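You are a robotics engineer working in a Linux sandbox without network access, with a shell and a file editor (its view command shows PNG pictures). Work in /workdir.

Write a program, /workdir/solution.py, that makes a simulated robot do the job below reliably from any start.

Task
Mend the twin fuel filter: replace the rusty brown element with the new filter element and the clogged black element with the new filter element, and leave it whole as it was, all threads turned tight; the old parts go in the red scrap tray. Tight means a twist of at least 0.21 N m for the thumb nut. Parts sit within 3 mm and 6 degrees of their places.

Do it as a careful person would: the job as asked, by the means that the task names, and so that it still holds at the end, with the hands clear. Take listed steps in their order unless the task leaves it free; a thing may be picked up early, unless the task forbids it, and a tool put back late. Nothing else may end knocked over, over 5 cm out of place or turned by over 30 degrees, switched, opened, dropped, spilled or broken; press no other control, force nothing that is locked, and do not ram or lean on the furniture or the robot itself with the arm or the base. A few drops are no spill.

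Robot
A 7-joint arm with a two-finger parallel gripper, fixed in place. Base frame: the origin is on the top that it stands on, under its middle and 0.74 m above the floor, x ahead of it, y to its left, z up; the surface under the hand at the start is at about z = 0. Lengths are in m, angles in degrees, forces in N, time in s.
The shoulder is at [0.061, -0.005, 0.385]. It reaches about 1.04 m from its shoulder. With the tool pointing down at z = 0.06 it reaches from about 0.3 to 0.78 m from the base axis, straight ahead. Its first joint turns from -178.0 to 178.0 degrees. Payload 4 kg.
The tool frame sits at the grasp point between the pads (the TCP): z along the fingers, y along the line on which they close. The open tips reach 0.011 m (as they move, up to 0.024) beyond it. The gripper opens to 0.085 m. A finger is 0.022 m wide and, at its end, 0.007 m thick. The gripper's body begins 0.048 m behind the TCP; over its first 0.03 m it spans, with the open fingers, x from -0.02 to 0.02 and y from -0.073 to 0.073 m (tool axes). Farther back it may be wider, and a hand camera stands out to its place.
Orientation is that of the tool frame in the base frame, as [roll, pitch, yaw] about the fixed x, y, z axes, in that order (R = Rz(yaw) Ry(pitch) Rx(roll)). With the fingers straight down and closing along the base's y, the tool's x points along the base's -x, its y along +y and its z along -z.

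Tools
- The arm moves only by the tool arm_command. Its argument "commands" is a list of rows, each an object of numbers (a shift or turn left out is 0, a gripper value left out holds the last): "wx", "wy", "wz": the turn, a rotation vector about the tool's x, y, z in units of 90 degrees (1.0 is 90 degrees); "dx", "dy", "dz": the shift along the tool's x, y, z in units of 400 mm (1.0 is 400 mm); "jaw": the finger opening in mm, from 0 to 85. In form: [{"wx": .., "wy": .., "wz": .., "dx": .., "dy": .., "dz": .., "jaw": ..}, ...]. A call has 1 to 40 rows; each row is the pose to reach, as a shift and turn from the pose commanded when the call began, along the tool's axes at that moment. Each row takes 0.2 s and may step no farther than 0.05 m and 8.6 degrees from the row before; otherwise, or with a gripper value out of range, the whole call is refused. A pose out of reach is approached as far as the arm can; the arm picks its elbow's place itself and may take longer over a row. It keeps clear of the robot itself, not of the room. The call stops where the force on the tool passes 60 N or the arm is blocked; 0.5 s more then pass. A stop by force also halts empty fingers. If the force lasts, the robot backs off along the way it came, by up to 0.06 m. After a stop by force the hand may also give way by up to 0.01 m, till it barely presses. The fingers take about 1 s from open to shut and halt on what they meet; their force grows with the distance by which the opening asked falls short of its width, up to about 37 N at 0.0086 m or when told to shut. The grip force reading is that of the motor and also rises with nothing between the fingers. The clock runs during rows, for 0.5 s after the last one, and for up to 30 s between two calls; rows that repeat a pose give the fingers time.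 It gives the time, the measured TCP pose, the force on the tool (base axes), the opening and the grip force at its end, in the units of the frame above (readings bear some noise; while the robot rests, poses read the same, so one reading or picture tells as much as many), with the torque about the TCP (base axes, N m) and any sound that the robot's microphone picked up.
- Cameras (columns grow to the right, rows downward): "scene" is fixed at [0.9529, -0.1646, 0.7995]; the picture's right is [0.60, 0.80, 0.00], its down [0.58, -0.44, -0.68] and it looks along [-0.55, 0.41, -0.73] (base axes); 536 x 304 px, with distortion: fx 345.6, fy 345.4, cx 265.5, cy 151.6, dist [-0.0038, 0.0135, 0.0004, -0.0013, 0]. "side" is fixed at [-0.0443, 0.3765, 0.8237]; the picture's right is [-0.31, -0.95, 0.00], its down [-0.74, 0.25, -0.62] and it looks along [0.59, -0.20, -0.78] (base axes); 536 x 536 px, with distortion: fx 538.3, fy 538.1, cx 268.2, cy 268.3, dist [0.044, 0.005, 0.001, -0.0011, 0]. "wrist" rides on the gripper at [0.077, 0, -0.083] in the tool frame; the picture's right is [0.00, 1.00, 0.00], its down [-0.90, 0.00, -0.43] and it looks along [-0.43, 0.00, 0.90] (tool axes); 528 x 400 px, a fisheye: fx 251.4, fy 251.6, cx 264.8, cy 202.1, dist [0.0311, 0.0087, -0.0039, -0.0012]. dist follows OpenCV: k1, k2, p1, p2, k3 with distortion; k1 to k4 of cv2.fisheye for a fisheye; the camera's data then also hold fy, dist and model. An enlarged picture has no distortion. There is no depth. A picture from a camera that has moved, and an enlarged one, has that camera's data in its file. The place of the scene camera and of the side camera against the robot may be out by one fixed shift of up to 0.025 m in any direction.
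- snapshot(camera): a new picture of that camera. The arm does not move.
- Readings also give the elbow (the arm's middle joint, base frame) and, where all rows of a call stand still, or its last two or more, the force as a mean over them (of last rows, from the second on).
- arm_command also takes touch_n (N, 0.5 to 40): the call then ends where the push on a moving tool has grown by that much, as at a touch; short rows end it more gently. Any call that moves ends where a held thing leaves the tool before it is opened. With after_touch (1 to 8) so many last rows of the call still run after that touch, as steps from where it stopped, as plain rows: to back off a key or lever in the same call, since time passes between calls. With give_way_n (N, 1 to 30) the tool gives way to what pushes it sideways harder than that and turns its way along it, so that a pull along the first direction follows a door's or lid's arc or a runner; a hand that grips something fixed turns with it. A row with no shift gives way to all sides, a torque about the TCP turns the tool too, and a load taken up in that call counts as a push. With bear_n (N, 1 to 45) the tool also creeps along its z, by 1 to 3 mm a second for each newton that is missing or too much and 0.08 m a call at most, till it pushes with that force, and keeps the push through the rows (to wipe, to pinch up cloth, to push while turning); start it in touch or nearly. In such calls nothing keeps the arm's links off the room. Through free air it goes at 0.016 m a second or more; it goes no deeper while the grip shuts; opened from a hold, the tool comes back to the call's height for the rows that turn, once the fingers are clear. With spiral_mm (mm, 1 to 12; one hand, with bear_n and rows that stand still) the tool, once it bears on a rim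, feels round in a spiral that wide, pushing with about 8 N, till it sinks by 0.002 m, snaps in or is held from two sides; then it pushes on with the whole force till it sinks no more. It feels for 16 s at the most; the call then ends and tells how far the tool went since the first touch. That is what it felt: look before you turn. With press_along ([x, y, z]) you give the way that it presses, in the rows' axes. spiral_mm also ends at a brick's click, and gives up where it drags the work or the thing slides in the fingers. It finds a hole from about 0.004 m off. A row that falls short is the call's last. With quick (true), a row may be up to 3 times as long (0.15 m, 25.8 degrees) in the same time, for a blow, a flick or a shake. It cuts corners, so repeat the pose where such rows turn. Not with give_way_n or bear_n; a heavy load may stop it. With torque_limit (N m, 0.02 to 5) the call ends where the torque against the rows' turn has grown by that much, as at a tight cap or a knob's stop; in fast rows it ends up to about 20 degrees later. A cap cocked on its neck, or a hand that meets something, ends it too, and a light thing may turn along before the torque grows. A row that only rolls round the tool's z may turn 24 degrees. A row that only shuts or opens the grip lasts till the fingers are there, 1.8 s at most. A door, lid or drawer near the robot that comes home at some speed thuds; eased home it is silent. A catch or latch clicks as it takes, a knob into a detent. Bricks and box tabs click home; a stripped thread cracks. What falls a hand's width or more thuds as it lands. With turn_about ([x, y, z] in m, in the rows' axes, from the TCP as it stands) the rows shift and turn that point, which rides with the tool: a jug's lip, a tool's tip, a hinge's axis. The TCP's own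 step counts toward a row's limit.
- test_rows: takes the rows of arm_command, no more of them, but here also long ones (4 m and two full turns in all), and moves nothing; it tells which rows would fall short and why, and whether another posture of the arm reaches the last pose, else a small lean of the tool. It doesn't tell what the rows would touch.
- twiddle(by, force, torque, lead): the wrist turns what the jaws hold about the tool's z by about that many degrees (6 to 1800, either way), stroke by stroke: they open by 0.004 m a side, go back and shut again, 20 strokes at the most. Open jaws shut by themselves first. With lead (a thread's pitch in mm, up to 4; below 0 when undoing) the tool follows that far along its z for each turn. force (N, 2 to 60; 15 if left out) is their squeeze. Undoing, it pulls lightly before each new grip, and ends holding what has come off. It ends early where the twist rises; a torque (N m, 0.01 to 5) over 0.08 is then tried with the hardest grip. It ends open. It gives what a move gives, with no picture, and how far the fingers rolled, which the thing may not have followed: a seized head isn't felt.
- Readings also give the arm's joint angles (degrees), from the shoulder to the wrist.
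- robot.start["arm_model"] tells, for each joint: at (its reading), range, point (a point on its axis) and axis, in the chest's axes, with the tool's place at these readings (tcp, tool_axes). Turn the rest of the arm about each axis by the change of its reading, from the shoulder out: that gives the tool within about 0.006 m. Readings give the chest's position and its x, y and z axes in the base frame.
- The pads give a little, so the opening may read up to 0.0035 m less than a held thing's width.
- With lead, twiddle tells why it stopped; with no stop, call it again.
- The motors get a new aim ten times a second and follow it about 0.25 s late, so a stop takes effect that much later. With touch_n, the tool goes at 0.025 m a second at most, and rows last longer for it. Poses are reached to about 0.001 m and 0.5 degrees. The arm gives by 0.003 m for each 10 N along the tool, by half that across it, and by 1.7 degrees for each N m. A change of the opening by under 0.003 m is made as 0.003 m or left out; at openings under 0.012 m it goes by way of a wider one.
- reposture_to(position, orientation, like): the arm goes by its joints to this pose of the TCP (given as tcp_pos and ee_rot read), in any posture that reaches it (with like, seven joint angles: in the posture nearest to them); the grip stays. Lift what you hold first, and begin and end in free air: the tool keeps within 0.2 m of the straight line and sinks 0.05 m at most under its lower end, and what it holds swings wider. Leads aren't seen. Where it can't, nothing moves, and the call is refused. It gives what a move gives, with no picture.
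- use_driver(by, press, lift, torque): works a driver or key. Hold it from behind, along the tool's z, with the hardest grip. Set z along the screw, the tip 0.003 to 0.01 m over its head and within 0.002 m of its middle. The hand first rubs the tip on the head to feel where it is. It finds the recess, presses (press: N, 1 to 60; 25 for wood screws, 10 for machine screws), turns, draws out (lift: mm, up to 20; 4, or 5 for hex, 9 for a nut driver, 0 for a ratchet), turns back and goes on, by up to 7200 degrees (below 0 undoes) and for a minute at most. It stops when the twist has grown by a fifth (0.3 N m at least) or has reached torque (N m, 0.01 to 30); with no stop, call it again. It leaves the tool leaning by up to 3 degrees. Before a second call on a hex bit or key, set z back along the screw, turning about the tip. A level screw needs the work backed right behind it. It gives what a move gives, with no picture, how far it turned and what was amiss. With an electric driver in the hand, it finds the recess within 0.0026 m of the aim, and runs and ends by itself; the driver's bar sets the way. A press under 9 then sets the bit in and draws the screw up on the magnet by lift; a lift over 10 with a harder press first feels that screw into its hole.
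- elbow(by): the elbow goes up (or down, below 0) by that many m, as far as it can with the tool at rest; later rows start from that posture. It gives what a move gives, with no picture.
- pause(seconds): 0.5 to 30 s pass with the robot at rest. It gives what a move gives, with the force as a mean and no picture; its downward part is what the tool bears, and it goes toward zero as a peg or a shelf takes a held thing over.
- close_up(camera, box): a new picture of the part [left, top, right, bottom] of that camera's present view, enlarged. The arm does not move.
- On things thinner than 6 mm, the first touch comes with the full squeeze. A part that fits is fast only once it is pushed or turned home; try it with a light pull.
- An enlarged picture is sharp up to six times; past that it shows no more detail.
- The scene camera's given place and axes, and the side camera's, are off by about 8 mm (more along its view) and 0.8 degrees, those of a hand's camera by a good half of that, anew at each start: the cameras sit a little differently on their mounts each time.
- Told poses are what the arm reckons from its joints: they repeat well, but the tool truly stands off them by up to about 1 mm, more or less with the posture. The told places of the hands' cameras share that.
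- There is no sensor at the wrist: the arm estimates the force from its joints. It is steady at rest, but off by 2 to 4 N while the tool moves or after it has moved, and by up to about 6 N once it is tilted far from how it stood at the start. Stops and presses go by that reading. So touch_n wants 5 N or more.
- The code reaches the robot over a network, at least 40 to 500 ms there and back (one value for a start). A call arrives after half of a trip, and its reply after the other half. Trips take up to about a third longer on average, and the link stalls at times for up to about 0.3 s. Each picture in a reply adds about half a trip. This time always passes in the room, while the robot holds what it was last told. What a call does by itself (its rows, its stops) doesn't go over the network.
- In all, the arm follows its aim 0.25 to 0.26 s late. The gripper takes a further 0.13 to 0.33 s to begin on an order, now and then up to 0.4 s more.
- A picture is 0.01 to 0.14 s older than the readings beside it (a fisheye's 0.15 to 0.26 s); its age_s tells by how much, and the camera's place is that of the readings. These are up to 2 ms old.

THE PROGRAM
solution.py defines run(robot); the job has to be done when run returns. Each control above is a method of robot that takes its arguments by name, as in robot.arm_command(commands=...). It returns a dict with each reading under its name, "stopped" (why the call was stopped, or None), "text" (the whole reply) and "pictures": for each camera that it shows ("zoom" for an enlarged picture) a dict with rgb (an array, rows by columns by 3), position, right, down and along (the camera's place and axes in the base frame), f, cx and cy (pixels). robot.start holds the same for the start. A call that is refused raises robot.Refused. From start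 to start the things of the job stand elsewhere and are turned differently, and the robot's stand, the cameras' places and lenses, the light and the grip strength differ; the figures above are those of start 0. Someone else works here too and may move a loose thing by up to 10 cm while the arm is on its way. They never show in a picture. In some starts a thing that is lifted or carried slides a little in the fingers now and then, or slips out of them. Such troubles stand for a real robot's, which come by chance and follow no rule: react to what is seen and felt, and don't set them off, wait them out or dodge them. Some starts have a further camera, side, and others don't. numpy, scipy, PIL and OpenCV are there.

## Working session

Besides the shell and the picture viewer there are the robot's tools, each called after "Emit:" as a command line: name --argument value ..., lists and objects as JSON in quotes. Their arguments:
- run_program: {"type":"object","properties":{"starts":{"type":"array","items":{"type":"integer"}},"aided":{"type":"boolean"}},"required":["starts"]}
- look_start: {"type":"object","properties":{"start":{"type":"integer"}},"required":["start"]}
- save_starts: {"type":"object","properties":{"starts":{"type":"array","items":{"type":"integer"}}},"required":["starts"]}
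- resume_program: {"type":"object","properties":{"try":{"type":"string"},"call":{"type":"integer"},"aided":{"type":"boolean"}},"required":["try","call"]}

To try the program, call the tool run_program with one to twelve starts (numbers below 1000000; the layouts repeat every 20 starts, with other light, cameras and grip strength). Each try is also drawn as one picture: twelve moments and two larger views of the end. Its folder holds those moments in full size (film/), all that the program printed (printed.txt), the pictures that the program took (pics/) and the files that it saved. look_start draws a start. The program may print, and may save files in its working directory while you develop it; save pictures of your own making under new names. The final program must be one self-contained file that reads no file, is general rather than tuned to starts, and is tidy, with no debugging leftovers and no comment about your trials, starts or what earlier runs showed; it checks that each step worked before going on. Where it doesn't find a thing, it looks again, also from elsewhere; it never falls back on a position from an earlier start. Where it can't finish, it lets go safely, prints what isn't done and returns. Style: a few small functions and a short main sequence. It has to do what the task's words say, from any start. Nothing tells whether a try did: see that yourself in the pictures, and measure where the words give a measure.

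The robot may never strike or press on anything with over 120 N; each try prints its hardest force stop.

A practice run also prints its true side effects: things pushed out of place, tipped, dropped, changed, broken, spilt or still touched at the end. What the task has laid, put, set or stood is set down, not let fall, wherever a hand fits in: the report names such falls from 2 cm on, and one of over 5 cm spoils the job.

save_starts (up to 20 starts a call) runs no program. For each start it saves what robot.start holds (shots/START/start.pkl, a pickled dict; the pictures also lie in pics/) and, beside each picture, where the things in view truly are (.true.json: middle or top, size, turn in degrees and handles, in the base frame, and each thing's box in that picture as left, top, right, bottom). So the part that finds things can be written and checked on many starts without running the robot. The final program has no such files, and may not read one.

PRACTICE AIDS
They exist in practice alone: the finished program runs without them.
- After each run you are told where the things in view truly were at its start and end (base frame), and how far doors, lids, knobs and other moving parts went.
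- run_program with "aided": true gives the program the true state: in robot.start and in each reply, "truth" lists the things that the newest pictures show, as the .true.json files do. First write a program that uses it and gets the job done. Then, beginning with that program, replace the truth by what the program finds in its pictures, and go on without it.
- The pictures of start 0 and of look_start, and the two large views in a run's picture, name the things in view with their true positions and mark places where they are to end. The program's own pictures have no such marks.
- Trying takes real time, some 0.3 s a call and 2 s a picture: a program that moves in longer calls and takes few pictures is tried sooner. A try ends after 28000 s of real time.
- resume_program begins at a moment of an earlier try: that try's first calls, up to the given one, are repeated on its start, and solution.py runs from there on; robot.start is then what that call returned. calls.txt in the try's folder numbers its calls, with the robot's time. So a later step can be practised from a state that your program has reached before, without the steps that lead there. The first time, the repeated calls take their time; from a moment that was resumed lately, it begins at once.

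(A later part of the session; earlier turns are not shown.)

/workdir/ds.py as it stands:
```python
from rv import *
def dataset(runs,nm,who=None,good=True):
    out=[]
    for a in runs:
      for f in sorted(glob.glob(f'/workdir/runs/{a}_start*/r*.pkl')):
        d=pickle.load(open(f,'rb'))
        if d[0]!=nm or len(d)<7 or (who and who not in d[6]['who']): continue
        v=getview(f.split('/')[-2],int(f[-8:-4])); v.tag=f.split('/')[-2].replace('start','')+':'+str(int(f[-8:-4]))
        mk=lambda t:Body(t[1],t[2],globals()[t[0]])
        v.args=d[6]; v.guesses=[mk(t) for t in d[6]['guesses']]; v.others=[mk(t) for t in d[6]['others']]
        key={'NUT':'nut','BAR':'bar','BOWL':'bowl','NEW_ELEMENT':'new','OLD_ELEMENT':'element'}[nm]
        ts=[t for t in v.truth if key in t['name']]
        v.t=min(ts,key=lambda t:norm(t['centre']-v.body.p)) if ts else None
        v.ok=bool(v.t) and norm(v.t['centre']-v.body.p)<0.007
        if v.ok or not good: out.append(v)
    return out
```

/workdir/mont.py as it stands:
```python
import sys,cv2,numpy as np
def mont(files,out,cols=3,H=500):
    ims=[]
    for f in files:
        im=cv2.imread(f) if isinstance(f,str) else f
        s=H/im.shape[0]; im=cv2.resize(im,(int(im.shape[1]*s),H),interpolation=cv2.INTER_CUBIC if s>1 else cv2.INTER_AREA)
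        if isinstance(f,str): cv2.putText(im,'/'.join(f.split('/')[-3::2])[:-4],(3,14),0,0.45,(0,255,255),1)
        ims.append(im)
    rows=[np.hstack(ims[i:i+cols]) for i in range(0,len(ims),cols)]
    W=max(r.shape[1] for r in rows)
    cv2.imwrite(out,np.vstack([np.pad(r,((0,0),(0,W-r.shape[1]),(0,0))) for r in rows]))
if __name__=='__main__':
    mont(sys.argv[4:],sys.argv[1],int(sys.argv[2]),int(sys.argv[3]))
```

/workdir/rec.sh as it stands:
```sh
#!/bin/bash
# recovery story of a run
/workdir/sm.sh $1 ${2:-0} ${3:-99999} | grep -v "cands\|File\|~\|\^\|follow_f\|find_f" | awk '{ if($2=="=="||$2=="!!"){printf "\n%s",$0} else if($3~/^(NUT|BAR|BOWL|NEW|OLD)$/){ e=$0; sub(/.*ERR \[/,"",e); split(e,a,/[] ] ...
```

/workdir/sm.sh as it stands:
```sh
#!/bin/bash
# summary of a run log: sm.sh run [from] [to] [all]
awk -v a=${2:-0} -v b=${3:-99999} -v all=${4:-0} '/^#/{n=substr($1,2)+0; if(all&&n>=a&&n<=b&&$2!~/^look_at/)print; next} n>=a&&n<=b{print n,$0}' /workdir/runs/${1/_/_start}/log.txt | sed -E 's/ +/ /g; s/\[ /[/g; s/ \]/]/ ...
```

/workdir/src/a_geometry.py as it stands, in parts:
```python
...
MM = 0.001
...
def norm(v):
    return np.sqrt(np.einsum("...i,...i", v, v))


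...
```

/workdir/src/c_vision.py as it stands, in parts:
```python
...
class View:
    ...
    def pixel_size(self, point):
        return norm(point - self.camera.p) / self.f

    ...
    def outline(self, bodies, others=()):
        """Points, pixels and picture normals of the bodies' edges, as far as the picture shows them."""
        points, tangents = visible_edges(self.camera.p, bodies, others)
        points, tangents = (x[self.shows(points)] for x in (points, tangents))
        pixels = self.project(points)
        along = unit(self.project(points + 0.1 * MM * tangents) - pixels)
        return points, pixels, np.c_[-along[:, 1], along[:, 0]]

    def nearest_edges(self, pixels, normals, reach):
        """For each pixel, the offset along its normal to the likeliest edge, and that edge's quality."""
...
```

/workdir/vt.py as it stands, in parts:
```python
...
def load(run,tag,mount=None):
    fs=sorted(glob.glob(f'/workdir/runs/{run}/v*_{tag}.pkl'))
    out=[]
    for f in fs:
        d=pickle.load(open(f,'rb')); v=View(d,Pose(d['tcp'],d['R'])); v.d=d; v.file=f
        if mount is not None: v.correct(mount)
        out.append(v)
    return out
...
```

```bash
cd /workdir && cat replay.py an.py st.py tw.py; ls runs | tail -30; ls
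```

```text
# offline replay of a recorded run with the present solution.py: python replay.py run [n]
import sys,os,glob
sys.path.insert(0,'/workdir'); import solution as S
run=f'/workdir/runs/{sys.argv[1]}'; n=int(sys.argv[2]) if len(sys.argv)>2 else len(glob.glob(run+'/c*.pkl'))-1
os.makedirs('/tmp/rp',exist_ok=True); os.chdir('/tmp/rp')
class R:
    class Refused(Exception): pass
S.REPLAY=(run,n); S.run(R())
# anomalies of runs: python an.py 012 [start]
import sys,glob,re,subprocess,numpy as np
for d in sorted(glob.glob(f'/workdir/runs/{sys.argv[1]}_start{sys.argv[2] if len(sys.argv)>2 else "*"}')):
    r=d.split('/')[-1].replace('start','')
    L=subprocess.run(['/workdir/sm.sh',r],capture_output=True,text=True).stdout.split('\n')
    print('#####',r); step='';shown='';k=0
    for l in L:
        w=l.split()
        if len(w)<2: continue
        bad=False
        if w[1]=='==':
            if w[2] not in('search',): step=' '.join(w[2:])
            else: bad='find_spare' not in step
        if w[1]=='!!' or 'Traceback' in l or 'REFUSED' in l: bad=True
        m=re.match(r'\d+ (\S+) (NUT|BAR|BOWL|NEW|OLD) ([\d.]+)',l)
        if m:
            e=re.search(r'ERR \[([^\]]*)\]',l); e=np.array(e.group(1).split(),float) if e else np.zeros(3)
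            dd=np.array(re.search(r' d\[([^\]]*)\]',l).group(1).split(),float)
            bad=float(m.group(3))<0.42 or (m.group(1)!='search' and (np.linalg.norm(e[:2])>3 or abs(e[2])>3.5 or np.linalg.norm(dd)>7))
        if w[1]=='follow_filter' and float(w[2])<0.33: bad=True
        if bad:
            k+=1
            if k>int(sys.argv[3]) if len(sys.argv)>3 else k>14: continue
            if step!=shown: print(' ==',step); shown=step
            print(l[:150])
    if k>14: print('...',k)
import sys,glob,re,numpy as np,collections
np.set_printoptions(precision=2,suppress=True,linewidth=200)
D=collections.defaultdict(list)
for a in sys.argv[1:]:
  for f in glob.glob(f'/workdir/runs/{a}_start*/log.txt'):
    rows=[]
    for l in open(f):
        m=re.match(r'\s+REC (\S+) (\S+) ([\d.]+) .*? tilt ([\d.]+) .*ERR \[([^\]]*)\] T tilt (\d+)',l)
        if m: rows.append((m.group(1),m.group(2),float(m.group(3)),np.array(m.group(5).split(),float),float(m.group(4))-float(m.group(6))))
        m=re.match(r'\s+(follow_filter) ([\d.]+) .*ERR \[([^\]]*)\]',l)
        if m: rows.append(('follow','',float(m.group(2)),np.array(m.group(3).split(),float)+[0,0,80],0))
    off=np.median([r[3] for r in rows if np.linalg.norm(r[3])<6],axis=0)*[1,1,0]
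    for who,nm,mt,e,dt in rows:
        ok=np.linalg.norm(e)<7 and abs(dt)<15
        D[(nm[:4],who.replace('inspect<','').split('<')[0] if ok else 'FALSE')].append(np.r_[mt,e-off,dt])
for k in sorted(D):
    a=np.array(D[k]); h=np.hypot(a[:,1],a[:,2])
    print(k,len(a),'match',np.percentile(a[:,0],[0,10,50,90,100]),*(() if k[1]=='FALSE' else ('xy',np.percentile(h,[50,100]),'z',np.percentile(a[:,3],[0,50,100]),'tilt',np.percentile(abs(a[:,4]),[50,90,100]))))
import sys,glob,re
for f in sorted(glob.glob(f'/workdir/runs/{sys.argv[1]}_start*/log.txt')):
    on=False; out=''
    for l in open(f):
        if l.startswith('== tighten'): on=True; out+='\n'+f.split('/')[-2][9:]+':'
        if l.startswith('== scrap'): on=False
        m=re.match(r'#\d+ (\S+) (\d+).* r\[(.*?)\].* T(\S+) w(\S+)',l)
        if on and m:
            who=m.group(1); T=int(float(m.group(4))*100)
            if who=='roll<tighten': out+=f' R{T}'+('!' if 'stopped' in l else '')
            elif who.startswith('roll<felt'): out+=f' ({T})'
            elif who.startswith('roll<') and 'regrip' not in who: out+=f' {T}' if m.group(2)=='1' else ' |'
            if 'heard' in l: out+=' '+l[l.index('heard'):][:30]
    print(out.replace(') (',' '),end='')
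print()
007_start10
007_start11
007_start14
007_start4
007_start7
008_start12
008_start16
008_start3
008_start8
009_start12
009_start16
009_start3
009_start8
010_start0
010_start10
010_start12
010_start16
010_start3
010_start8
011_start3
012_start0
012_start10
012_start12
012_start16
012_start4
012_start8
013_start21
013_start22
013_start25
013_start28
__pycache__
an.py
build.sh
dev2.py
devlib.py
devtail.py
ds.py
ed.py
exp_full_aided.py
last.sh
lg.sh
meas.py
meas2.py
meas3.py
mont.py
mounts.pkl
my
pics
pv.py
rec.sh
replay.py
runs
rv.py
shots
slid.py
sm.sh
solution.py
src
st.py
start0
t1.py
t10.py
t11.py
t12.py
t2.py
t3.py
t4.py
t5.py
t6.py
t7.py
t8.py
t9.py
tq.py
tw.py
vt.py
x_drop.py
x_notight.py
x_short.py
```

```bash
cd /workdir && for s in 21 22 25 28; do echo "#### $s"; ./rec.sh 013_$s 0 99999 260 | tail -25; done
```

```text
#### 21

12 == find_spare first new element 12 S | 17 s .70 t0
17 == find_spare second new element 17 S | 22 s .70 t0
22 == take_off first thumb nut | 24 l .53 t0 | 27 g .50 t0
62 !! Slip DEV DROP 64 S | 69 s .54 t0 | 70 s .30 t90X | 71 s .24 t90X | 74 s .55 t0 | 75 s .46 t85X | 76 s .46 t92X | 79 s .38 t180X | 80 s .33 t86X | 81 s .32 t20X | 84 s .57 t0 | 85 s .42 t87X | 86 s .42 t86X | 89 s .34 t20X | 90 s .38 t92X | 91 s .38 t90X 
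145 == take_off second thumb nut | 147 l .52 t0 | 150 g .50 t0 | 185 H .47 t0 | 191 l .58 t0
191 == take_off clamp bar | 193 l .54 t0 | 196 g .48 t0 | 201 H .60 t0 | 207 l .63 t0
207 == take_off first bowl | 209 l .49 t0 | 212 g .47 t0
217 !! Slip DEV DROP 219 S | 224 s .56 t0 | 226 l .54 t0 | 229 g .56 t0 | 234 H .49 t0 | 240 l .60 t0
240 == take_off second bowl | 242 l .53 t0 | 245 g .48 t0
250 !! Slip DEV DROP 252 S | 257 s .60 t180 | 259 l .60 t180
259 == turn_over second bowl | 262 g .54 t180
265 !! Astray the hand has no room at the second bowl | 267 H .52 t179 | 273 l .57 t180
273 == turn_over second bowl

#### 22

12 == find_spare first new element 12 S | 17 s .68 t0
17 == find_spare second new element 17 S | 22 s .67 t0
22 == take_off first thumb nut | 24 l .55 t0 | 27 g .50 t0
62 !! Slip DEV DROP | 66 l .53 t0 | 69 g .54 t0 | 82 H .48 t0 | 88 l .55 t0
88 == take_off second thumb nut | 90 l .52 t0 | 93 g .49 t0 | 128 H .48 t0 | 134 l .60 t0
134 == take_off clamp bar | 136 l .54 t0 | 139 g .45 t0 | 144 H .58 t0 | 150 l .63 t0
150 == take_off first bowl | 152 l .50 t0 | 155 g .47 t0
160 !! Slip DEV DROP 162 S | 167 s .54 t0 | 169 l .51 t0 | 172 g .51 t0 | 177 H .51 t0 | 183 l .60 t0
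183 == take_off second bowl | 185 l .52 t0 | 188 g .48 t0
193 !! Slip DEV DROP 195 S | 200 s .38 t0X | 201 s .62 t168 | 203 l .59 t153
203 == turn_over second bowl | 206 g .35 t153
206 !! Slip the second bowl is not between the fingers | 210 l .57 t166
210 == turn_over second bowl | 213 g .47 t166
216 !! Astray the hand has no room at the second bowl | 218 H .59 t179 | 224 l .57 t180
224 == turn_over second bowl

#### 25
452 == turn_over second thumb nut | 455 g .50 t90
455 !! Slip the second thumb nut is not between the fingers | 459 l .49 t90
459 == turn_over second thumb nut
459 !! Astray the hand has no room at the second thumb nut
459 == take_off clamp bar | 461 l .51 t0 | 464 g .48 t0 | 469 H .57 t0 | 475 l .60 t0
475 == take_off first bowl | 477 l .48 t0 | 480 g .49 t0 | 485 H .51 t0 | 491 l .60 t0
491 == take_off second bowl | 493 l .51 t0 | 496 g .50 t0
501 !! Slip DEV DROP 503 S | 508 s .31 t20X | 509 s .32 t20X | 510 s .31 t97X | 513 s .37 t15X | 514 s .41 t90X | 515 s .47 t86X | 518 s .35 t0X | 519 s .42 t3X | 520 s .29 t20X | 523 s .49 t85X | 524 s .33 t20X | 525 s .38 t0X | 528 s .33 t0X | 529 s .27 t20X
551 == turn_over second bowl | 555 g .41 t85X
555 !! Slip the second bowl is not between the fingers | 559 l .41 t81X
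559 == turn_over second bowl
559 !! Astray the hand has no room at the second bowl
559 == scrap first old element | 563 l .58 t0 | 566 g .58 t0
569 !! Slip a part slipped from the fingers | 573 l .60 t0 | 576 g .56 t0
580 !! Slip a part slipped from the fingers 582 S | 587 s .60 t0 | 589 l .61 t0 | 592 g .61 t0
592 !! Slip the first old element is not between the fingers | 596 l .60 t0 | 599 g .55 t0
604 !! Slip DEV DROP 606 S | 611 s .49 t91 | 612 s .40 t92X | 613 s .26 t90X | 616 s .46 t91 | 617 s .23 t180X | 618 s .21 t80X | 621 s .47 t91 | 622 s .26 t180X | 623 s .49 t89X | 626 s .28 t173X | 627 s .17 t180X | 628 s .40 t90 | 631 s .33 t98X | 632 s .24 
668 == turn_over first old element | 671 g .45 t90
671 !! Slip the first old element is not between the fingers | 675 l .45 t90
675 == turn_over first old element | 678 g .54 t90 | 683 H .60 t90
687 !! Astray the hand has no room at the first old element | 689 H .58 t90 | 695 l .55 t90
695 == turn_over first old element | 698 g .58 t90
702 !! Slip a part slipped from the fingers 704 S | 709 s .25 t0X | 710 s .19 t0X | 711 s .17 t90X | 714 s .35 t180X | 715 s .22 t180X | 716 s .21 t180X | 719 s .23 t0X | 720 s .36 t91X | 721 s .39 t91X | 724 s .31 t175X | 725 s .38 t81X | 726 s .34 t98X | 729
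834 !! Astray the hand has no room at the first old element

#### 28

12 == find_spare first new element 12 S | 17 s .73 t0
17 == find_spare second new element 17 S | 22 s .68 t22
22 == take_off first thumb nut | 24 l .54 t0 | 27 g .48 t0
62 !! Slip DEV DROP 64 S | 69 s .61 t0 | 71 l .53 t0 | 74 g .55 t0 | 79 H .50 t0 | 85 l .53 t0
85 == take_off second thumb nut | 87 l .52 t0 | 90 g .51 t0 | 125 H .48 t0 | 131 l .60 t0
131 == take_off clamp bar | 133 l .52 t0 | 136 g .46 t0 | 141 H .60 t0 | 147 l .63 t0
147 == take_off first bowl | 149 l .52 t0 | 152 g .45 t0
157 !! Slip DEV DROP 159 S | 164 s .50 t91 | 166 l .52 t91
166 == turn_over first bowl | 169 g .49 t90 | 174 H .53 t90 | 180 l .53 t90
180 == turn_over first bowl
```

```bash
cd /workdir && python rv.py my/a.png 4 330 013_21:69,75,76,85 013_25:515,523,611,623,671,455 013_22:203,206
```

```text
(no output)
```

View /workdir/my/a.png

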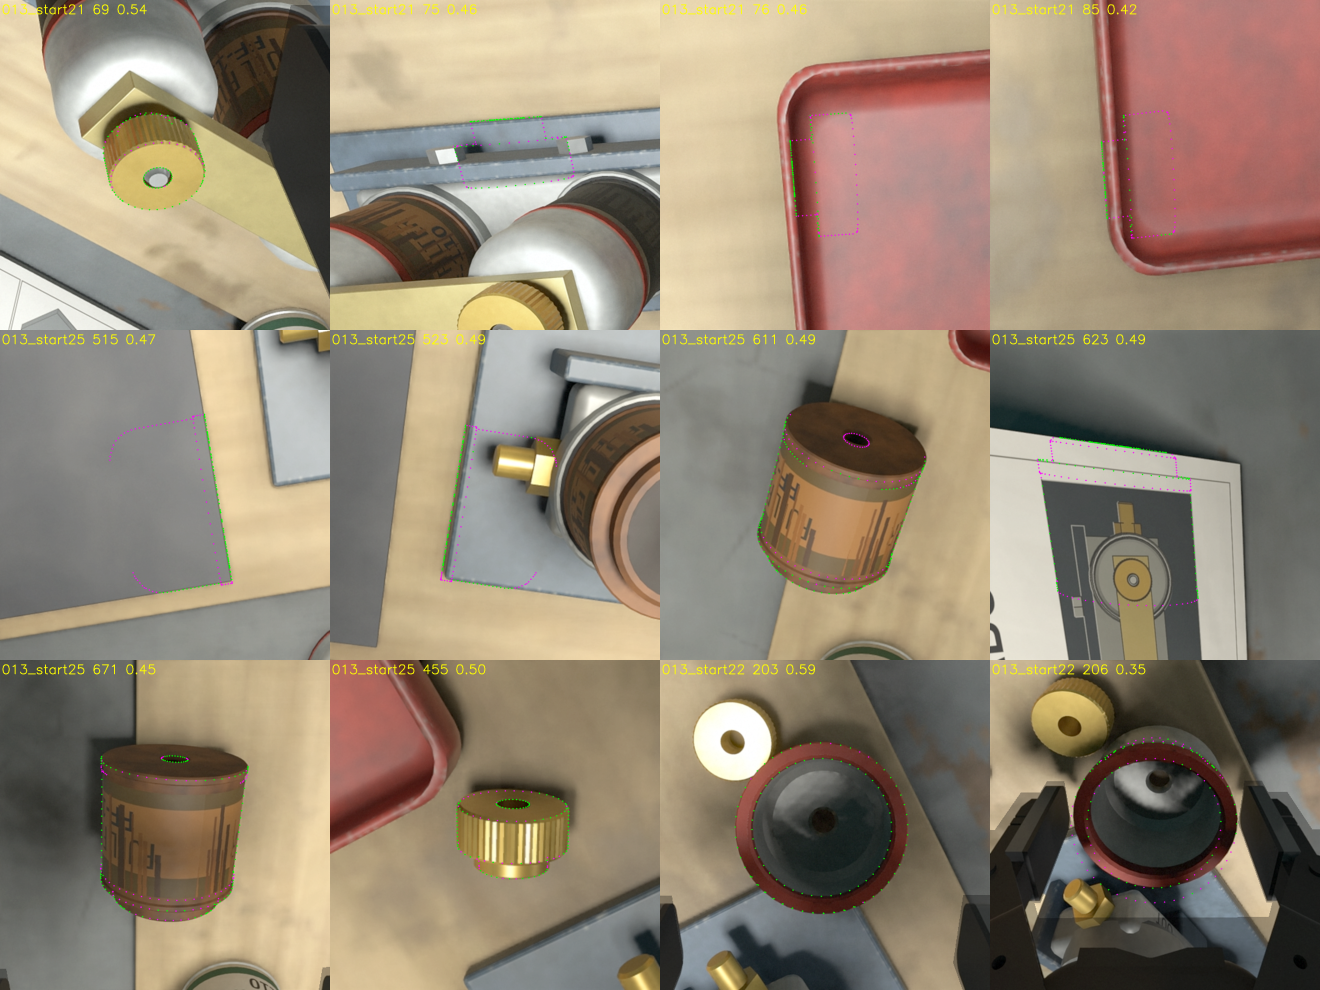

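```bash
cd /workdir && ./sm.sh 013_25 450 459 1 230; ./sm.sh 013_25 666 703 1 230
```

```text
450 search NUT 0.41 [51.2 -213.2 53.] t85.2 y-135.0 d[-13.6 18. 30.6] ERR [-356.8 57.8 44.] T t0 y168.0
#451 send<go 19 950.9s p[542.6 -238.8 275.2] r[179.8,0.0,-71.5] F[1. 0.4 0.6] T0.07 w47.4 q116,-175 out of reach,approached as far as the arm can: row 14 (row 14: joint 6,7 at its end (1 is at the shoulder); short by 0.009 m and 1
452 locate NUT 0.50 [585.5 -208.1 28.3] t90.0 y15.0 d[-0.4 -0. 0.7] ERR [0.5 -1.1 1.3] T t90 y-167.0
452 == turn_over second thumb nut
#453 send<go 7 952.6s p[542.7 -237.7 275.8] r[180.0,0.1,-71.5] F[0.5 0.2 0.8] T0.12 w47.4 q116,-175 out of reach,approached as far as the arm can: row 2 (row 2: joint 6,7 at its end (1 is at the shoulder); short by 0.025 m and 2.0
#454 send<go 6 {'touch_n': 8} 954.4s p[546.3 -234.5 247.1] r[180.0,0.1,-71.5] F[-0.4 0. 0.3] T0.07 w47.4 q117,-176 out of reach,approached as far as the arm can: row 1 (row 1: joint 6,7 at its end (1 is at the shoulder); short by 
455 grasp NUT 0.50 [585.6 -207.8 27.9] t90.0 y15.0 d[0.1 0.3 -0.4] ERR [0.6 -0.8 0.9] T t90 y-167.0
455 !! Slip the second thumb nut is not between the fingers
#456 send<grip 1 955.8s p[546.3 -234.5 247.2] r[180.0,0.1,-71.5] F[-0.3 0. 0.3] T0.07 w47.4 q117,-176
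#457 send<go 2 956.9s p[543.9 -234.8 287.3] r[-179.6,-0.1,-71.0] F[0.8 -0.6 -1.3] T-0.07 w47.4 q116,-175 out of reach,approached as far as the arm can: row 2 (row 2: joint 6,7 at its end (1 is at the shoulder); short by 0.02 m and
#458 send<go 7 958.0s p[544.1 -233.7 286.8] r[-179.7,-0.1,-71.0] F[0.9 -0.7 -1.] T0.13 w47.4 q116,-175 out of reach,approached as far as the arm can: row 2 (row 2: joint 6,7 at its end (1 is at the shoulder); short by 0.024 m and 
459 locate NUT 0.49 [585.8 -208. 27.9] t90.0 y15.0 d[0.3 0.1 -0.4] ERR [0.8 -1. 0.9] T t90 y-167.0
459 == turn_over second thumb nut
459 !! Astray the hand has no room at the second thumb nut
459 == take_off clamp bar
666 search OLD 0.58 [656.4 -68.7 39.5] t90.6 y33.6 d[-1.8 2. 3.5] ERR [1.4 -0.7 -0.5] T t90 y-137.0
#667 send<go 23 1367.1s p[650.2 -59.4 276.] r[180.0,0.0,-40.9] F[0. 0.5 1.4] T0.1 w74.0 q112,-176 out of reach,approached as far as the arm can: row 19 (row 19: joint 7 at its end (1 is at the shoulder); short by 0.012 m and 6.0 d
668 locate OLD 0.44 [653.8 -67. 36.4] t90.6 y32.3 d[-2.6 1.8 -3.1] ERR [-1.2 1. -3.6] T t90 y-137.0
668 == turn_over first old element
#669 send<go 4 1369.0s p[650.8 -61.3 190.1] r[-179.9,0.2,-42.7] F[1.9 1.4 1.5] T0.22 w74.0 q109,-175 out of reach,approached as far as the arm can: row 3 (row 3: joint 7 at its end (1 is at the shoulder); short by 0.043 m and 2.0 
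#670 send<go 4 {'touch_n': 8} 1371.3s p[651.5 -60.9 153.9] r[-179.9,0.1,-43.2] F[1.8 -0.6 1.7] T0.08 w74.0 q96,-175 out of reach,approached as far as the arm can: row 2 (row 2: joint 7 at its end (1 is at the shoulder); short by 0
671 grasp OLD 0.45 [655.3 -68.5 40.3] t90.6 y33.1 d[1.5 -1.6 3.9] ERR [0.3 -0.5 0.3] T t90 y-137.0
671 !! Slip the first old element is not between the fingers
#672 send<grip 1 1372.8s p[651.5 -61.1 153.7] r[-179.9,0.1,-43.2] F[1.9 -0.6 1.7] T0.09 w74.0 q96,-175
#673 send<go 2 1373.9s p[651.4 -59.6 183.7] r[-179.9,0.1,-43.2] F[1.3 0. -0.2] T0.12 w74.0 q99,-176 out of reach,approached as far as the arm can: row 2 (row 2: joint 7 at its end (1 is at the shoulder); short by 0.03 m and 0.0 de
#674 send<go 2 1374.7s p[650.5 -59.7 170.6] r[-179.9,0.1,-43.2] F[1.9 -0.8 0.6] T0.22 w74.0 q99,-175 out of reach,approached as far as the arm can: row 1 (row 1: joint 7 at its end (1 is at the shoulder); short by 0.027 m and 2.0 
675 locate OLD 0.45 [655.1 -68.4 39.7] t90.6 y33.1 d[1.3 -1.4 3.3] ERR [0.1 -0.4 -0.3] T t90 y-137.0
675 == turn_over first old element
#676 send<go 32 1376.5s p[650.1 -57.5 205.1] r[179.8,-0.4,-42.4] F[1.4 0.2 -0.4] T0.21 w74.0 q111,-175 out of reach,approached as far as the arm can: row 2 (row 2: joint 7 at its end (1 is at the shoulder); short by 0.035 m and 1.
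#677 send<go 25 {'touch_n': 8} 1383.3s p[654.7 -67.9 47.7] r[179.9,-0.3,133.5] F[1.7 -0.1 1.5] T0.09 w74.0 q87,2
678 grasp OLD 0.54 [655.7 -68.7 40.1] t90.6 y33.1 d[0.6 -0.3 0.5] ERR [0.7 -0.7 0.1] T t90 y-137.0
#679 send<go 1 {'touch_n': 8} 1385.1s p[656. -68.3 49.3] r[179.9,-0.2,133.3] F[1. 0.5 0.9] T0.21 w74.0 q87,2
#680 send<grip 1 1387.1s p[655.9 -68.5 49.4] r[-179.8,0.0,133.2] F[0.8 1.7 0.8] T0.12 w55.5 q87,1
#681 send<go 4 1388.5s p[655. -68.2 109.1] r[-179.9,0.1,133.2] F[1.8 -0.5 -1.] T0.08 w55.5 q90,1
#682 send<go 40 1397.4s p[278.8 -145.4 96.5] r[-179.9,-0.6,-91.8] F[0.3 1.1 -1.3] T0.3 w55.5 q102,-144
683 H:lower OLD 0.60 [278.6 -146.7 87.4] t90.0 y178.9 d[-0.2 -1.2 0.2] ERR [-0.4 -0.7 0.4] T t90 y-2.0
#684 send<go 1 1399.0s p[279.5 -144. 96.1] r[-179.9,-0.5,-91.7] F[0.3 0.8 -1.4] T0.28 w55.5 q102,-145
#685 send<go 2 {'touch_n': 6} 1401.7s p[279.9 -144. 54.9] r[-179.8,-0.6,-91.7] F[1.5 0.5 0.] T0.12 w55.5 q92,-146 stopped in row 2: the force on the tool changed by as much as was asked; the commanded pose now lies on the row's li
#686 send<go 1 {'touch_n': 9} 1402.8s p[280. -143.9 54.9] r[-179.8,-0.5,-91.7] F[1.3 0.8 0.5] T0.09 w55.5 q92,-146 stopped in row 1: the force on the tool changed by as much as was asked; the commanded pose now lies on the row's l
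#687 send<go 1 1403.6s p[278.1 -144.9 96.6] r[-179.9,-0.5,-91.7] F[0.1 1. -1.7] T0.07 w55.5 q99,-145
687 !! Astray the hand has no room at the first old element
#688 send<go 19 1408.4s p[348.1 -329.1 97.2] r[179.8,-0.6,-17.1] F[0.6 -1.1 0.1] T0.37 w55.5 q77,-84
689 H:lower OLD 0.58 [349.4 -329.5 87.5] t90.0 y-106.5 d[0.1 0.1 -0.6] ERR [0.4 -0.5 -0.5] T t89 y73.0
#690 send<go 1 1409.9s p[349.5 -328.6 97.4] r[-179.7,-0.5,-16.6] F[0.8 -0.9 -0.2] T0.24 w55.5 q76,-84
#691 send<go 2 {'touch_n': 6} 1413.3s p[349. -328.6 37.5] r[-179.7,-0.5,-16.7] F[-0.6 0.8 1.3] T0.23 w55.5 q71,-82 stopped in row 2: the force on the tool changed by as much as was asked; the commanded pose now lies on the row's l
#692 send<grip 1 1414.6s p[349. -328.6 37.4] r[-179.7,-0.5,-16.6] F[0. 0.5 0.8] T0.23 w74.4 q71,-82
#693 send<go 2 1415.6s p[348.8 -328.9 98.3] r[-179.8,-0.6,-16.6] F[1.7 1.2 -1.] T0.2 w74.4 q76,-84
#694 send<go 1 1416.5s p[349.5 -329.1 95.7] r[179.7,0.0,-16.6] F[1.6 1. 1.] T0.23 w74.4 q76,-85
695 locate OLD 0.55 [351.1 -326.5 27.5] t90.1 y-179.8 d[0.8 2.4 -0.3] ERR [0.1 -0.5 -0.5] T t90 y73.0
695 == turn_over first old element
#696 send<go 1 1418.1s p[351.5 -326.2 95.7] r[-179.8,-0.1,-16.6] F[1.3 0.4 0.1] T0.15 w74.4 q76,-85
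#697 send<go 2 {'touch_n': 8} 1421.1s p[350.5 -326.2 36.1] r[-179.8,0.0,-16.6] F[0.2 0.9 1.1] T0.13 w74.4 q70,-83
698 grasp OLD 0.58 [351.2 -326.2 27.9] t90.1 y163.2 d[0.1 0.3 0.4] ERR [0.2 -0.2 -0.1] T t90 y73.0
#699 send<go 1 {'touch_n': 8} 1422.9s p[352.1 -326.2 36.4] r[179.7,-0.1,-16.6] F[0.7 0.4 0.6] T0.15 w74.4 q70,-83
#700 send<grip 1 1424.9s p[351.7 -326.1 36.4] r[179.8,0.0,-16.6] F[0.9 1. 0.9] T0.22 w55.5 q70,-83
#701 send<go 4 1426.3s p[351.5 -326. 96.8] r[179.8,0.0,-16.5] F[0.7 0. -1.6] T0.12 w55.5 q76,-85
#702 send<go 19 1428.1s p[350.6 -319.7 274.4] r[179.7,-0.1,-19.0] F[1.1 0.6 0.] T0.21 w14.8 q92,-97 stopped in row 5: the held thing left the tool; the commanded pose is now the measured one
702 !! Slip a part slipped from the fingers
#703 send<grip 1 1430.2s p[350.6 -319.6 274.3] r[179.7,-0.1,-19.0] F[1.3 0.6 0.1] T0.21 w74.0 q92,-97 heard: thud
```

```bash
cd /workdir && cat mont.py; python - <<'E'
import cv2,glob,json
from mont import mont
ims=[cv2.imread(glob.glob(f'shots/{s}/pics/*scene.png')[0]) for s in range(20)]
for s,i in enumerate(ims): cv2.putText(i,str(s),(5,25),0,0.8,(0,255,255),2)
mont(ims,'my/a.png',4,270)
for s in (0,1,8):
    f=glob.glob(f'shots/{s}/pics/*scene.true.json')[0]
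    d=json.load(open(f)); d=d if isinstance(d,list) else d.get('things',d)
    print(s,[(t['name'],t.get('size')) for t in d])
E
```

```text
import sys,cv2,numpy as np
def mont(files,out,cols=3,H=500):
    ims=[]
    for f in files:
        im=cv2.imread(f) if isinstance(f,str) else f
        s=H/im.shape[0]; im=cv2.resize(im,(int(im.shape[1]*s),H),interpolation=cv2.INTER_CUBIC if s>1 else cv2.INTER_AREA)
        if isinstance(f,str): cv2.putText(im,'/'.join(f.split('/')[-3::2])[:-4],(3,14),0,0.45,(0,255,255),1)
        ims.append(im)
    rows=[np.hstack(ims[i:i+cols]) for i in range(0,len(ims),cols)]
    W=max(r.shape[1] for r in rows)
    cv2.imwrite(out,np.vstack([np.pad(r,((0,0),(0,W-r.shape[1]),(0,0))) for r in rows]))
if __name__=='__main__':
    mont(sys.argv[4:],sys.argv[1],int(sys.argv[2]),int(sys.argv[3]))
0 [('clamp bar', [0.124, 0.026, 0.008]), ('new filter element', [0.056, 0.056, 0.06]), ('filter bowl', [0.056, 0.056, 0.035]), ('new filter element', [0.056, 0.056, 0.06]), ('filter bowl', [0.056, 0.056, 0.035]), ('thumb nut', [0.029, 0.029, 0.017]), ('thumb nut', [0.029, 0.029, 0.017]), ('rusty brown element', [0.056, 0.056, 0.06]), ('clogged black element', [0.056, 0.056, 0.06]), ('scrap', [0.184, 0.119]), ('twin filter head', [0.21, 0.104, 0.165]), ('filter board', [0.76, 0.27, 0.014]), ('leaflet', [0.42, 0.193, 0.265]), ('red scrap tray', [0.19, 0.125, 0.028])]
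1 [('clamp bar', [0.124, 0.026, 0.008]), ('new filter element', [0.056, 0.056, 0.06]), ('filter bowl', [0.056, 0.056, 0.035]), ('new filter element', [0.056, 0.056, 0.06]), ('filter bowl', [0.056, 0.056, 0.035]), ('thumb nut', [0.029, 0.029, 0.017]), ('thumb nut', [0.029, 0.029, 0.017]), ('rusty brown element', [0.056, 0.056, 0.06]), ('clogged black element', [0.056, 0.056, 0.06]), ('scrap', [0.184, 0.119]), ('twin filter head', [0.21, 0.104, 0.165]), ('filter board', [0.76, 0.27, 0.014])]
8 [('clamp bar', [0.124, 0.026, 0.008]), ('new filter element', [0.056, 0.056, 0.06]), ('filter bowl', [0.056, 0.056, 0.035]), ('new filter element', [0.056, 0.056, 0.06]), ('filter bowl', [0.056, 0.056, 0.035]), ('thumb nut', [0.029, 0.029, 0.017]), ('thumb nut', [0.029, 0.029, 0.017]), ('rusty brown element', [0.056, 0.056, 0.06]), ('clogged black element', [0.056, 0.056, 0.06]), ('scrap', [0.184, 0.119]), ('twin filter head', [0.21, 0.104, 0.165]), ('filter board', [0.76, 0.27, 0.014])]
```

View /workdir/my/a.png

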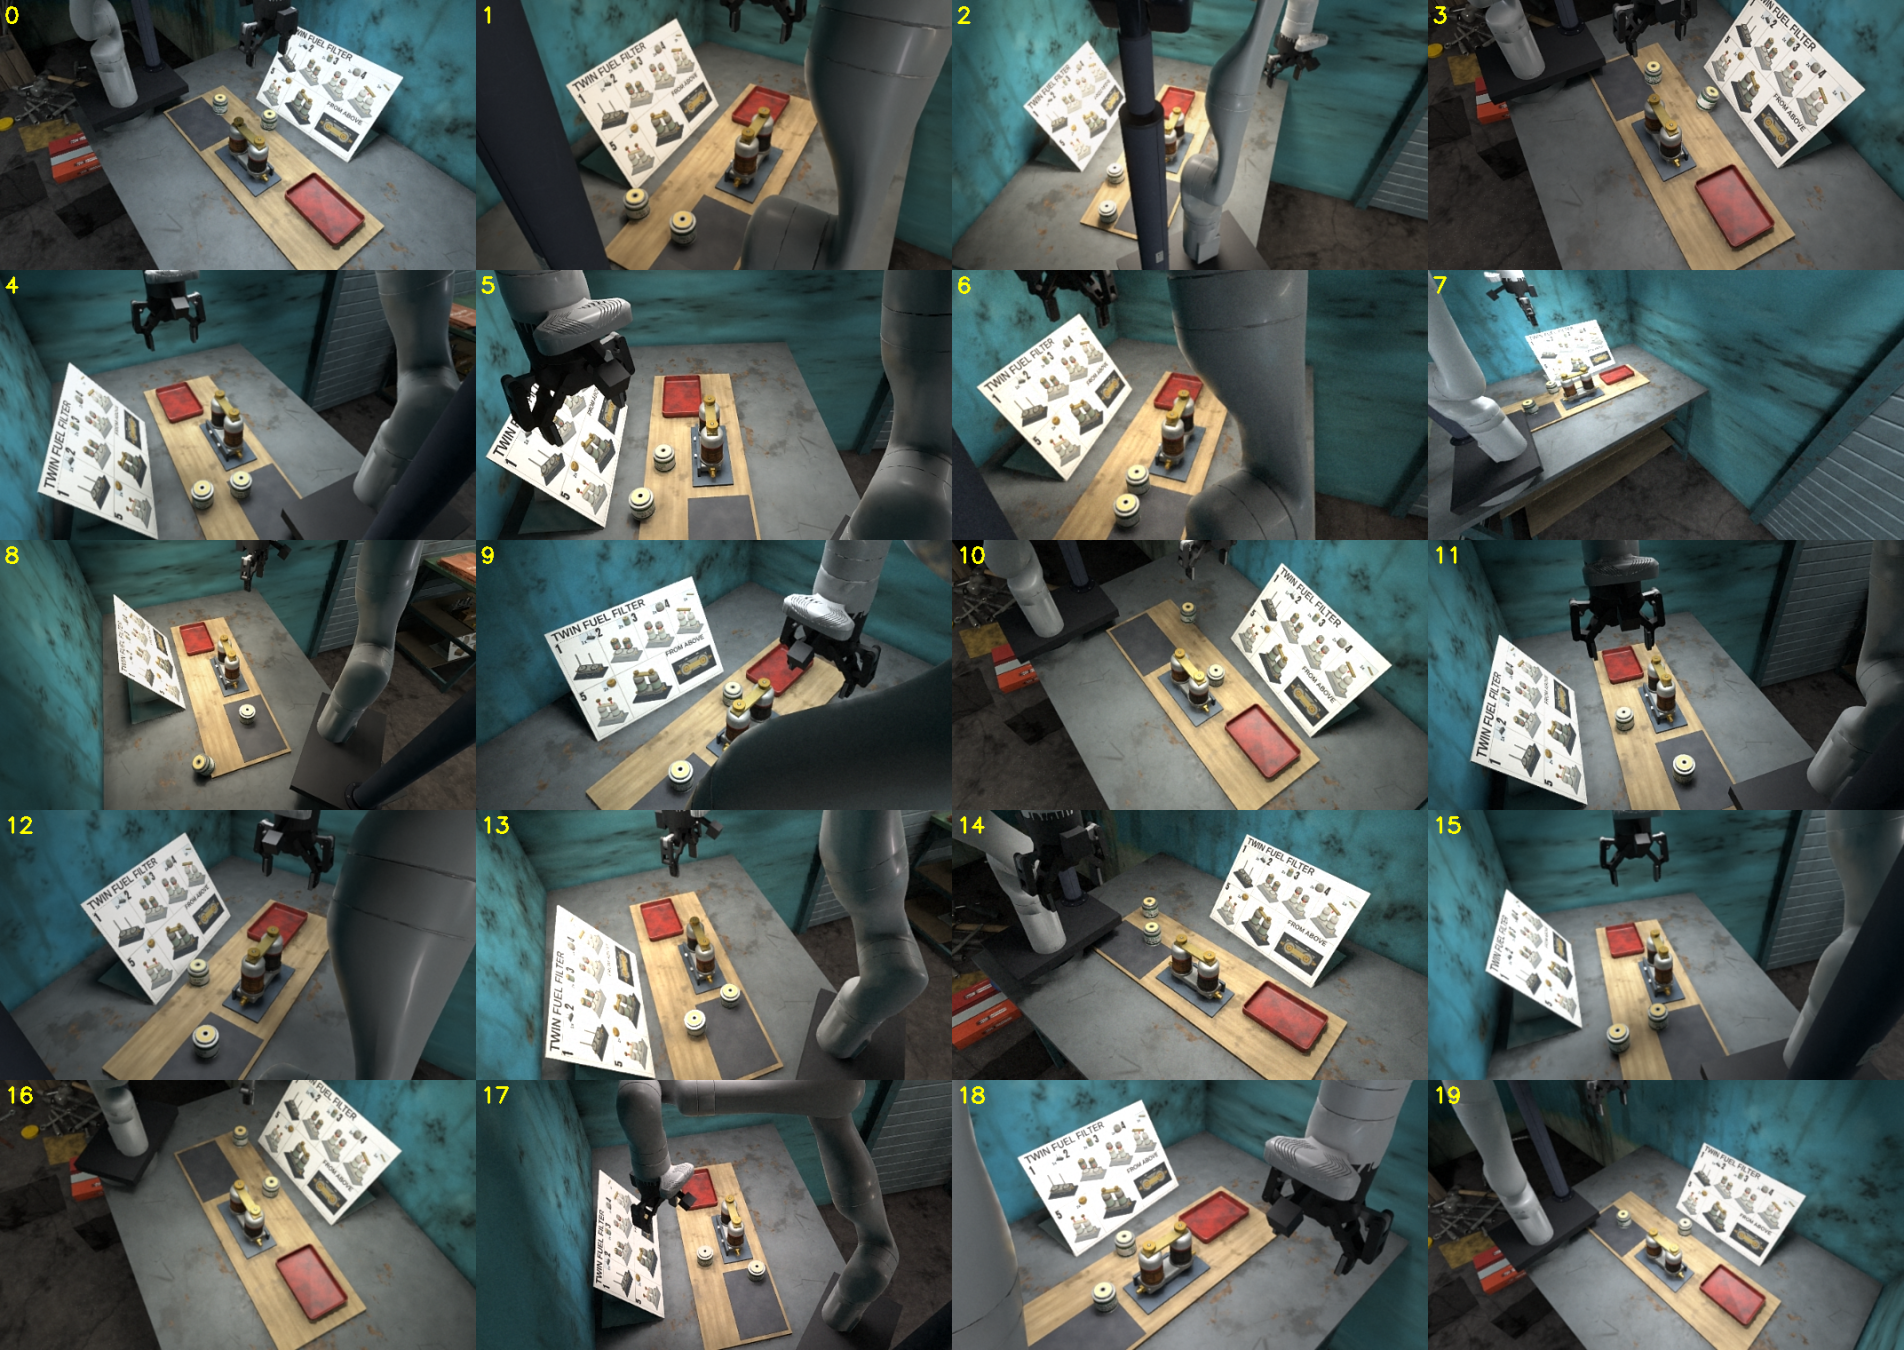

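```bash
cd /workdir && for f in runs/*/log.txt; do n=$(grep -c "left the tool" $f); g=$(grep -c "grip<grasp" $f); echo -n "$(basename $(dirname $f)):$n/$g "; done; echo; grep -h -B2 "left the tool" runs/00[789]*/log.txt runs/01*/log.txt | sed -E 's/ +/ /g; s/ r\[[^]]*\]//; s/ F\[[^]]*\]//; s/: the held thing.*//' | cut -c1-130
```

```text
006_start0:0/0 006_start10:1/0 006_start11:1/0 006_start12:0/0 006_start13:0/0 006_start14:0/0 006_start15:0/0 006_start16:0/0 006_start17:0/0 006_start4:1/0 006_start5:0/0 006_start7:1/0 007_start10:0/0 007_start11:0/0 007_start14:0/0 007_start4:1/0 007_start7:1/0 008_start12:0/0 008_start16:0/0 008_start3:0/0 008_start8:0/0 009_start12:0/0 009_start16:0/0 009_start3:0/0 009_start8:0/0 010_start0:0/0 010_start10:0/0 010_start12:0/0 010_start16:0/0 010_start3:0/0 010_start8:0/0 011_start3:0/13 012_start0:0/19 012_start10:1/17 012_start12:0/16 012_start16:3/13 012_start4:0/16 012_start8:0/8 013_start21:0/0 013_start22:1/0 013_start25:4/0 013_start28:0/0 
#93 130.6s/128 GO 2r [629.2, 4.9, 97.8] | p[629.2, 5.2, 98.2] Tz-0.14 w55.5 g40.2 q3,7=13,-35
 T new filter element [0.629, 0.005, 0.06] in tool [ 0.1 0.1 38.2] tilt 0 yaw -6.0
#94 131.9s/130 GO 5r [629.0, 5.0, 260.0] | p[629.0, 5.4, 208.1] Tz-0.09 w44.8 g0.1 q3,7=15,-37 stopped in row 4
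--
#80 100.3s/108 JAW 0 | p[430.0, 55.4, 67.1] Tz-0.06 w54.8 g33.5 q3,7=6,-36
 T new filter element [0.431, 0.055, 0.03] in tool [ 1. -0.5 37.1] tilt 0 yaw -101.0
#82 101.6s/111 GO 2r [430.0, 55.2, 97.4] | p[430.8, 54.9, 97.2] Tz0.01 w44.4 g0.3 q3,7=8,-37 stopped in row 2
--
#264 go<touch 1 {'touch_n': 8} 576.6s p[501.1 89.6 26.1] T-0.04 w74.8 q-5,-12
#265 grip<grasp 1 578.7s p[501.2 89.7 26.2] T-0.02 w56.0 q-5,-12
#266 go<take 4 580.5s p[501.2 89.6 95.8] T-0.08 w19.1 q-9,-12 stopped in row 4
--
#171 grip<grasp 1 345.7s p[450.1 -91.8 131. ] T0.09 w55.2 q-30,-34
#172 go<take 7 347.6s p[449.5 -91.7 254.6] T0.0 w55.2 q-42,-23
#173 go<travel 11 350.1s p[ 687.3 -188.4 239.1] T0.14 w14.4 q-35,-10 heard: thud stopped in row 9
--
#275 grip<grasp 1 512.5s p[ 460.3 -325.1 26.5] T0.16 w56.0 q-10,-14
#276 go<take 4 513.9s p[ 459.7 -324.8 96.9] T0.03 w56.0 q-12,-12
#277 go<travel 11 516.2s p[ 475.2 -175.7 274.9] T0.11 w30.0 q-22,-16 heard: thud stopped in row 8
--
#315 go<touch 1 {'touch_n': 8} 599.4s p[ 348.1 -401.9 27. ] T0.2 w74.4 q-8,-7
#316 grip<grasp 1 601.5s p[ 347.9 -402.1 27.1] T0.2 w54.8 q-8,-7
#317 go<take 4 602.9s p[ 348.1 -401.6 96.5] T0.02 w19.6 q-10,-6 stopped in row 4
--
#59 send<go 1 {'touch_n': 6} 158.8s p[452.4 -92. 199.7] T-0.15 w28.8 q-71,92
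#60 send<go 1 159.9s p[451.8 -91.9 214.9] T-0.15 w27.2 q-72,93
#61 go<travel 29 161.0s p[451.6 -91.7 222.2] T-0.02 w0.0 q-73,94 stopped in row 1
--
#170 send<go 1 {'touch_n': 6} 425.2s p[ 511. -152.1 193.3] T0.2 w28.1 q42,-6
#171 send<go 2 426.2s p[ 514. -152.5 216.5] T0.17 w28.1 q43,-7
#172 send<go 27 427.9s p[ 521.7 -165.1 275.8] T-0.04 w0.0 q50,-24 heard: thud stopped in row 5
--
#567 send<go 1 {'touch_n': 8} 1170.3s p[446. -87.8 130.8] T0.2 w74.4 q81,-113
#568 send<grip 1 1172.7s p[446.1 -87.8 130.9] T0.15 w55.1 q81,-113
#569 send<go 7 1174.3s p[446.5 -87.8 212.7] T0.14 w19.6 q90,-118 stopped in row 5
--
#578 send<grip 1 1186.9s p[446.4 -88. 130.2] T0.32 w55.1 q80,-113
#579 send<go 7 1189.0s p[445.5 -87.6 254.2] T0.08 w55.1 q93,-122
#580 send<go 10 1190.9s p[ 599.3 -147.4 274.6] T0.05 w0.0 q84,-138 stopped in row 5
--
#700 send<grip 1 1424.9s p[ 351.7 -326.1 36.4] T0.22 w55.5 q70,-83
#701 send<go 4 1426.3s p[ 351.5 -326. 96.8] T0.12 w55.5 q76,-85
#702 send<go 19 1428.1s p[ 350.6 -319.7 274.4] T0.21 w14.8 q92,-97 stopped in row 5
```

```bash
cd /workdir && cat > t13.py <<'E'
from ds import *
import scipy.linalg as sl
def feats(v,b,others):
    points,pixels,normals=v.outline([b],others)
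    if len(points)<5: return [0]*6
    slack=max(0.8,0.35*MM/v.pixel_size(b.p))
    o,q=v.nearest_edges(pixels,normals,2*slack); c=q*np.exp(-0.5*(o/slack)**2)
    out=[(c.sum()+15)/(len(c)+75)]
    for k in (25,15,8):
        s=b.size/k/v.pixel_size(b.p)
        w=1/np.exp(-0.5*(norm(pixels[:,None]-pixels)/s)**2).sum(1); w/=w.mean()
        out.append(((w*c).sum()+15)/(len(c)+75))
        if k==15: w15=w
    for w in (np.ones(len(c)),w15):
        A=(normals*(w*c)[:,None]).T@normals+7.5*np.eye(2); B=(normals*w[:,None]).T@normals+37.5*np.eye(2)
        out.append(sl.eigh(A,B)[0][0])
    return out
for nm in ('NUT','BAR','BOWL','OLD_ELEMENT','NEW_ELEMENT'):
    D=dataset(['012','013'],nm,good=False)
    F=np.array([feats(v,v.body,v.others) for v in D]); ok=np.array([v.ok and abs(v.body.tilt-v.t['tilt'])<20 for v in D]); far=np.array([not v.t or norm(v.t['centre']-v.body.p)>0.03 for v in D]); ly=np.array([45<v.body.tilt for v in D])
    print(nm)
    for name,m,pc in (('true up',ok&~ly,(0,10)),('true lying',ok&ly,(0,10,50)),('false',far,(100,95,50))):
        if m.any():
            for p in pc: print('  ',name,m.sum(),p,np.percentile(F[m],p,axis=0))
    print('   worst false',[(D[i].tag,round(F[i,5],2)) for i in np.argsort(-F[:,5]*far)[:4]])
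    print('   worst true',[(D[i].tag,round(F[i,5],2)) for i in np.argsort(F[:,5]+~ok)[:4]])
E
time python t13.py
```

```text
NUT
   true up 154 0 [0.44 0.44 0.44 0.44 0.38 0.38]
   true up 154 10 [0.48 0.47 0.47 0.47 0.43 0.41]
   true lying 17 0 [0.4  0.4  0.4  0.4  0.36 0.39]
   true lying 17 10 [0.4  0.42 0.42 0.42 0.39 0.4 ]
   true lying 17 50 [0.48 0.48 0.47 0.47 0.46 0.45]
   false 178 100 [0.49 0.48 0.49 0.49 0.39 0.35]
   false 178 95 [0.46 0.4  0.41 0.42 0.31 0.3 ]
   false 178 50 [0.36 0.27 0.27 0.27 0.15 0.14]
   worst false [('013_25:230', np.float64(0.35)), ('013_25:189', np.float64(0.35)), ('013_25:354', np.float64(0.34)), ('013_25:229', np.float64(0.33))]
   worst true [('012_4:62', np.float64(0.38)), ('013_21:185', np.float64(0.38)), ('012_10:428', np.float64(0.39)), ('013_25:70', np.float64(0.39))]
BAR
   true up 67 0 [0.4  0.39 0.39 0.39 0.23 0.23]
   true up 67 10 [0.43 0.44 0.44 0.44 0.34 0.32]
   false 2 100 [0.16 0.16 0.17 0.17 0.14 0.15]
   false 2 95 [0.16 0.16 0.17 0.17 0.14 0.15]
   false 2 50 [0.16 0.16 0.16 0.17 0.14 0.14]
   worst false [('012_12:285', np.float64(0.15)), ('012_12:289', np.float64(0.14)), ('012_0:116', np.float64(0.36)), ('012_0:119', np.float64(0.29))]
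   worst true [('012_4:123', np.float64(0.23)), ('012_0:317', np.float64(0.24)), ('012_0:119', np.float64(0.29)), ('012_0:354', np.float64(0.3))]
BOWL
   true up 114 0 [0.45 0.45 0.45 0.45 0.4  0.41]
   true up 114 10 [0.48 0.5  0.5  0.49 0.45 0.45]
   true lying 23 0 [0.35 0.32 0.31 0.32 0.33 0.31]
   true lying 23 10 [0.49 0.48 0.49 0.49 0.44 0.42]
   true lying 23 50 [0.57 0.56 0.56 0.56 0.53 0.52]
   false 51 100 [0.63 0.61 0.61 0.63 0.62 0.6 ]
   false 51 95 [0.62 0.6  0.6  0.63 0.61 0.59]
   false 51 50 [0.41 0.31 0.31 0.32 0.27 0.24]
   worst false [('012_16:373', np.float64(0.6)), ('012_16:366', np.float64(0.6)), ('012_16:349', np.float64(0.6)), ('012_16:352', np.float64(0.59))]
   worst true [('013_22:206', np.float64(0.31)), ('012_8:146', np.float64(0.41)), ('013_21:267', np.float64(0.41)), ('012_16:329', np.float64(0.42))]
OLD_ELEMENT
   true up 66 0 [0.5  0.45 0.45 0.45 0.48 0.43]
   true up 66 10 [0.53 0.52 0.52 0.52 0.51 0.5 ]
   true lying 14 0 [0.4  0.42 0.44 0.46 0.35 0.34]
   true lying 14 10 [0.43 0.43 0.45 0.47 0.37 0.36]
   true lying 14 50 [0.48 0.49 0.5  0.51 0.42 0.43]
   false 102 100 [0.49 0.42 0.42 0.43 0.37 0.33]
   false 102 95 [0.4  0.31 0.31 0.3  0.32 0.27]
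   false 102 50 [0.32 0.21 0.21 0.21 0.17 0.15]
   worst false [('013_25:623', np.float64(0.33)), ('013_25:803', np.float64(0.33)), ('013_25:827', np.float64(0.3)), ('013_25:817', np.float64(0.28))]
   worst true [('013_25:675', np.float64(0.34)), ('013_25:671', np.float64(0.35)), ('013_25:628', np.float64(0.38)), ('013_25:611', np.float64(0.38))]
NEW_ELEMENT
   true up 69 0 [0.62 0.63 0.62 0.62 0.57 0.57]
   true up 69 10 [0.63 0.66 0.65 0.64 0.59 0.6 ]
   false 20 100 [0.43 0.32 0.31 0.31 0.4  0.29]
   false 20 95 [0.4  0.29 0.29 0.28 0.38 0.25]
   false 20 50 [0.31 0.21 0.21 0.22 0.19 0.17]
   worst false [('012_8:22', np.float64(0.29)), ('012_8:32', np.float64(0.25)), ('012_8:257', np.float64(0.24)), ('012_8:250', np.float64(0.23))]
   worst true [('012_0:243', np.float64(0.57)), ('012_4:233', np.float64(0.57)), ('012_12:229', np.float64(0.58)), ('012_4:212', np.float64(0.58))]
real	0m24.266s
user	0m19.011s
sys	0m3.656s
```

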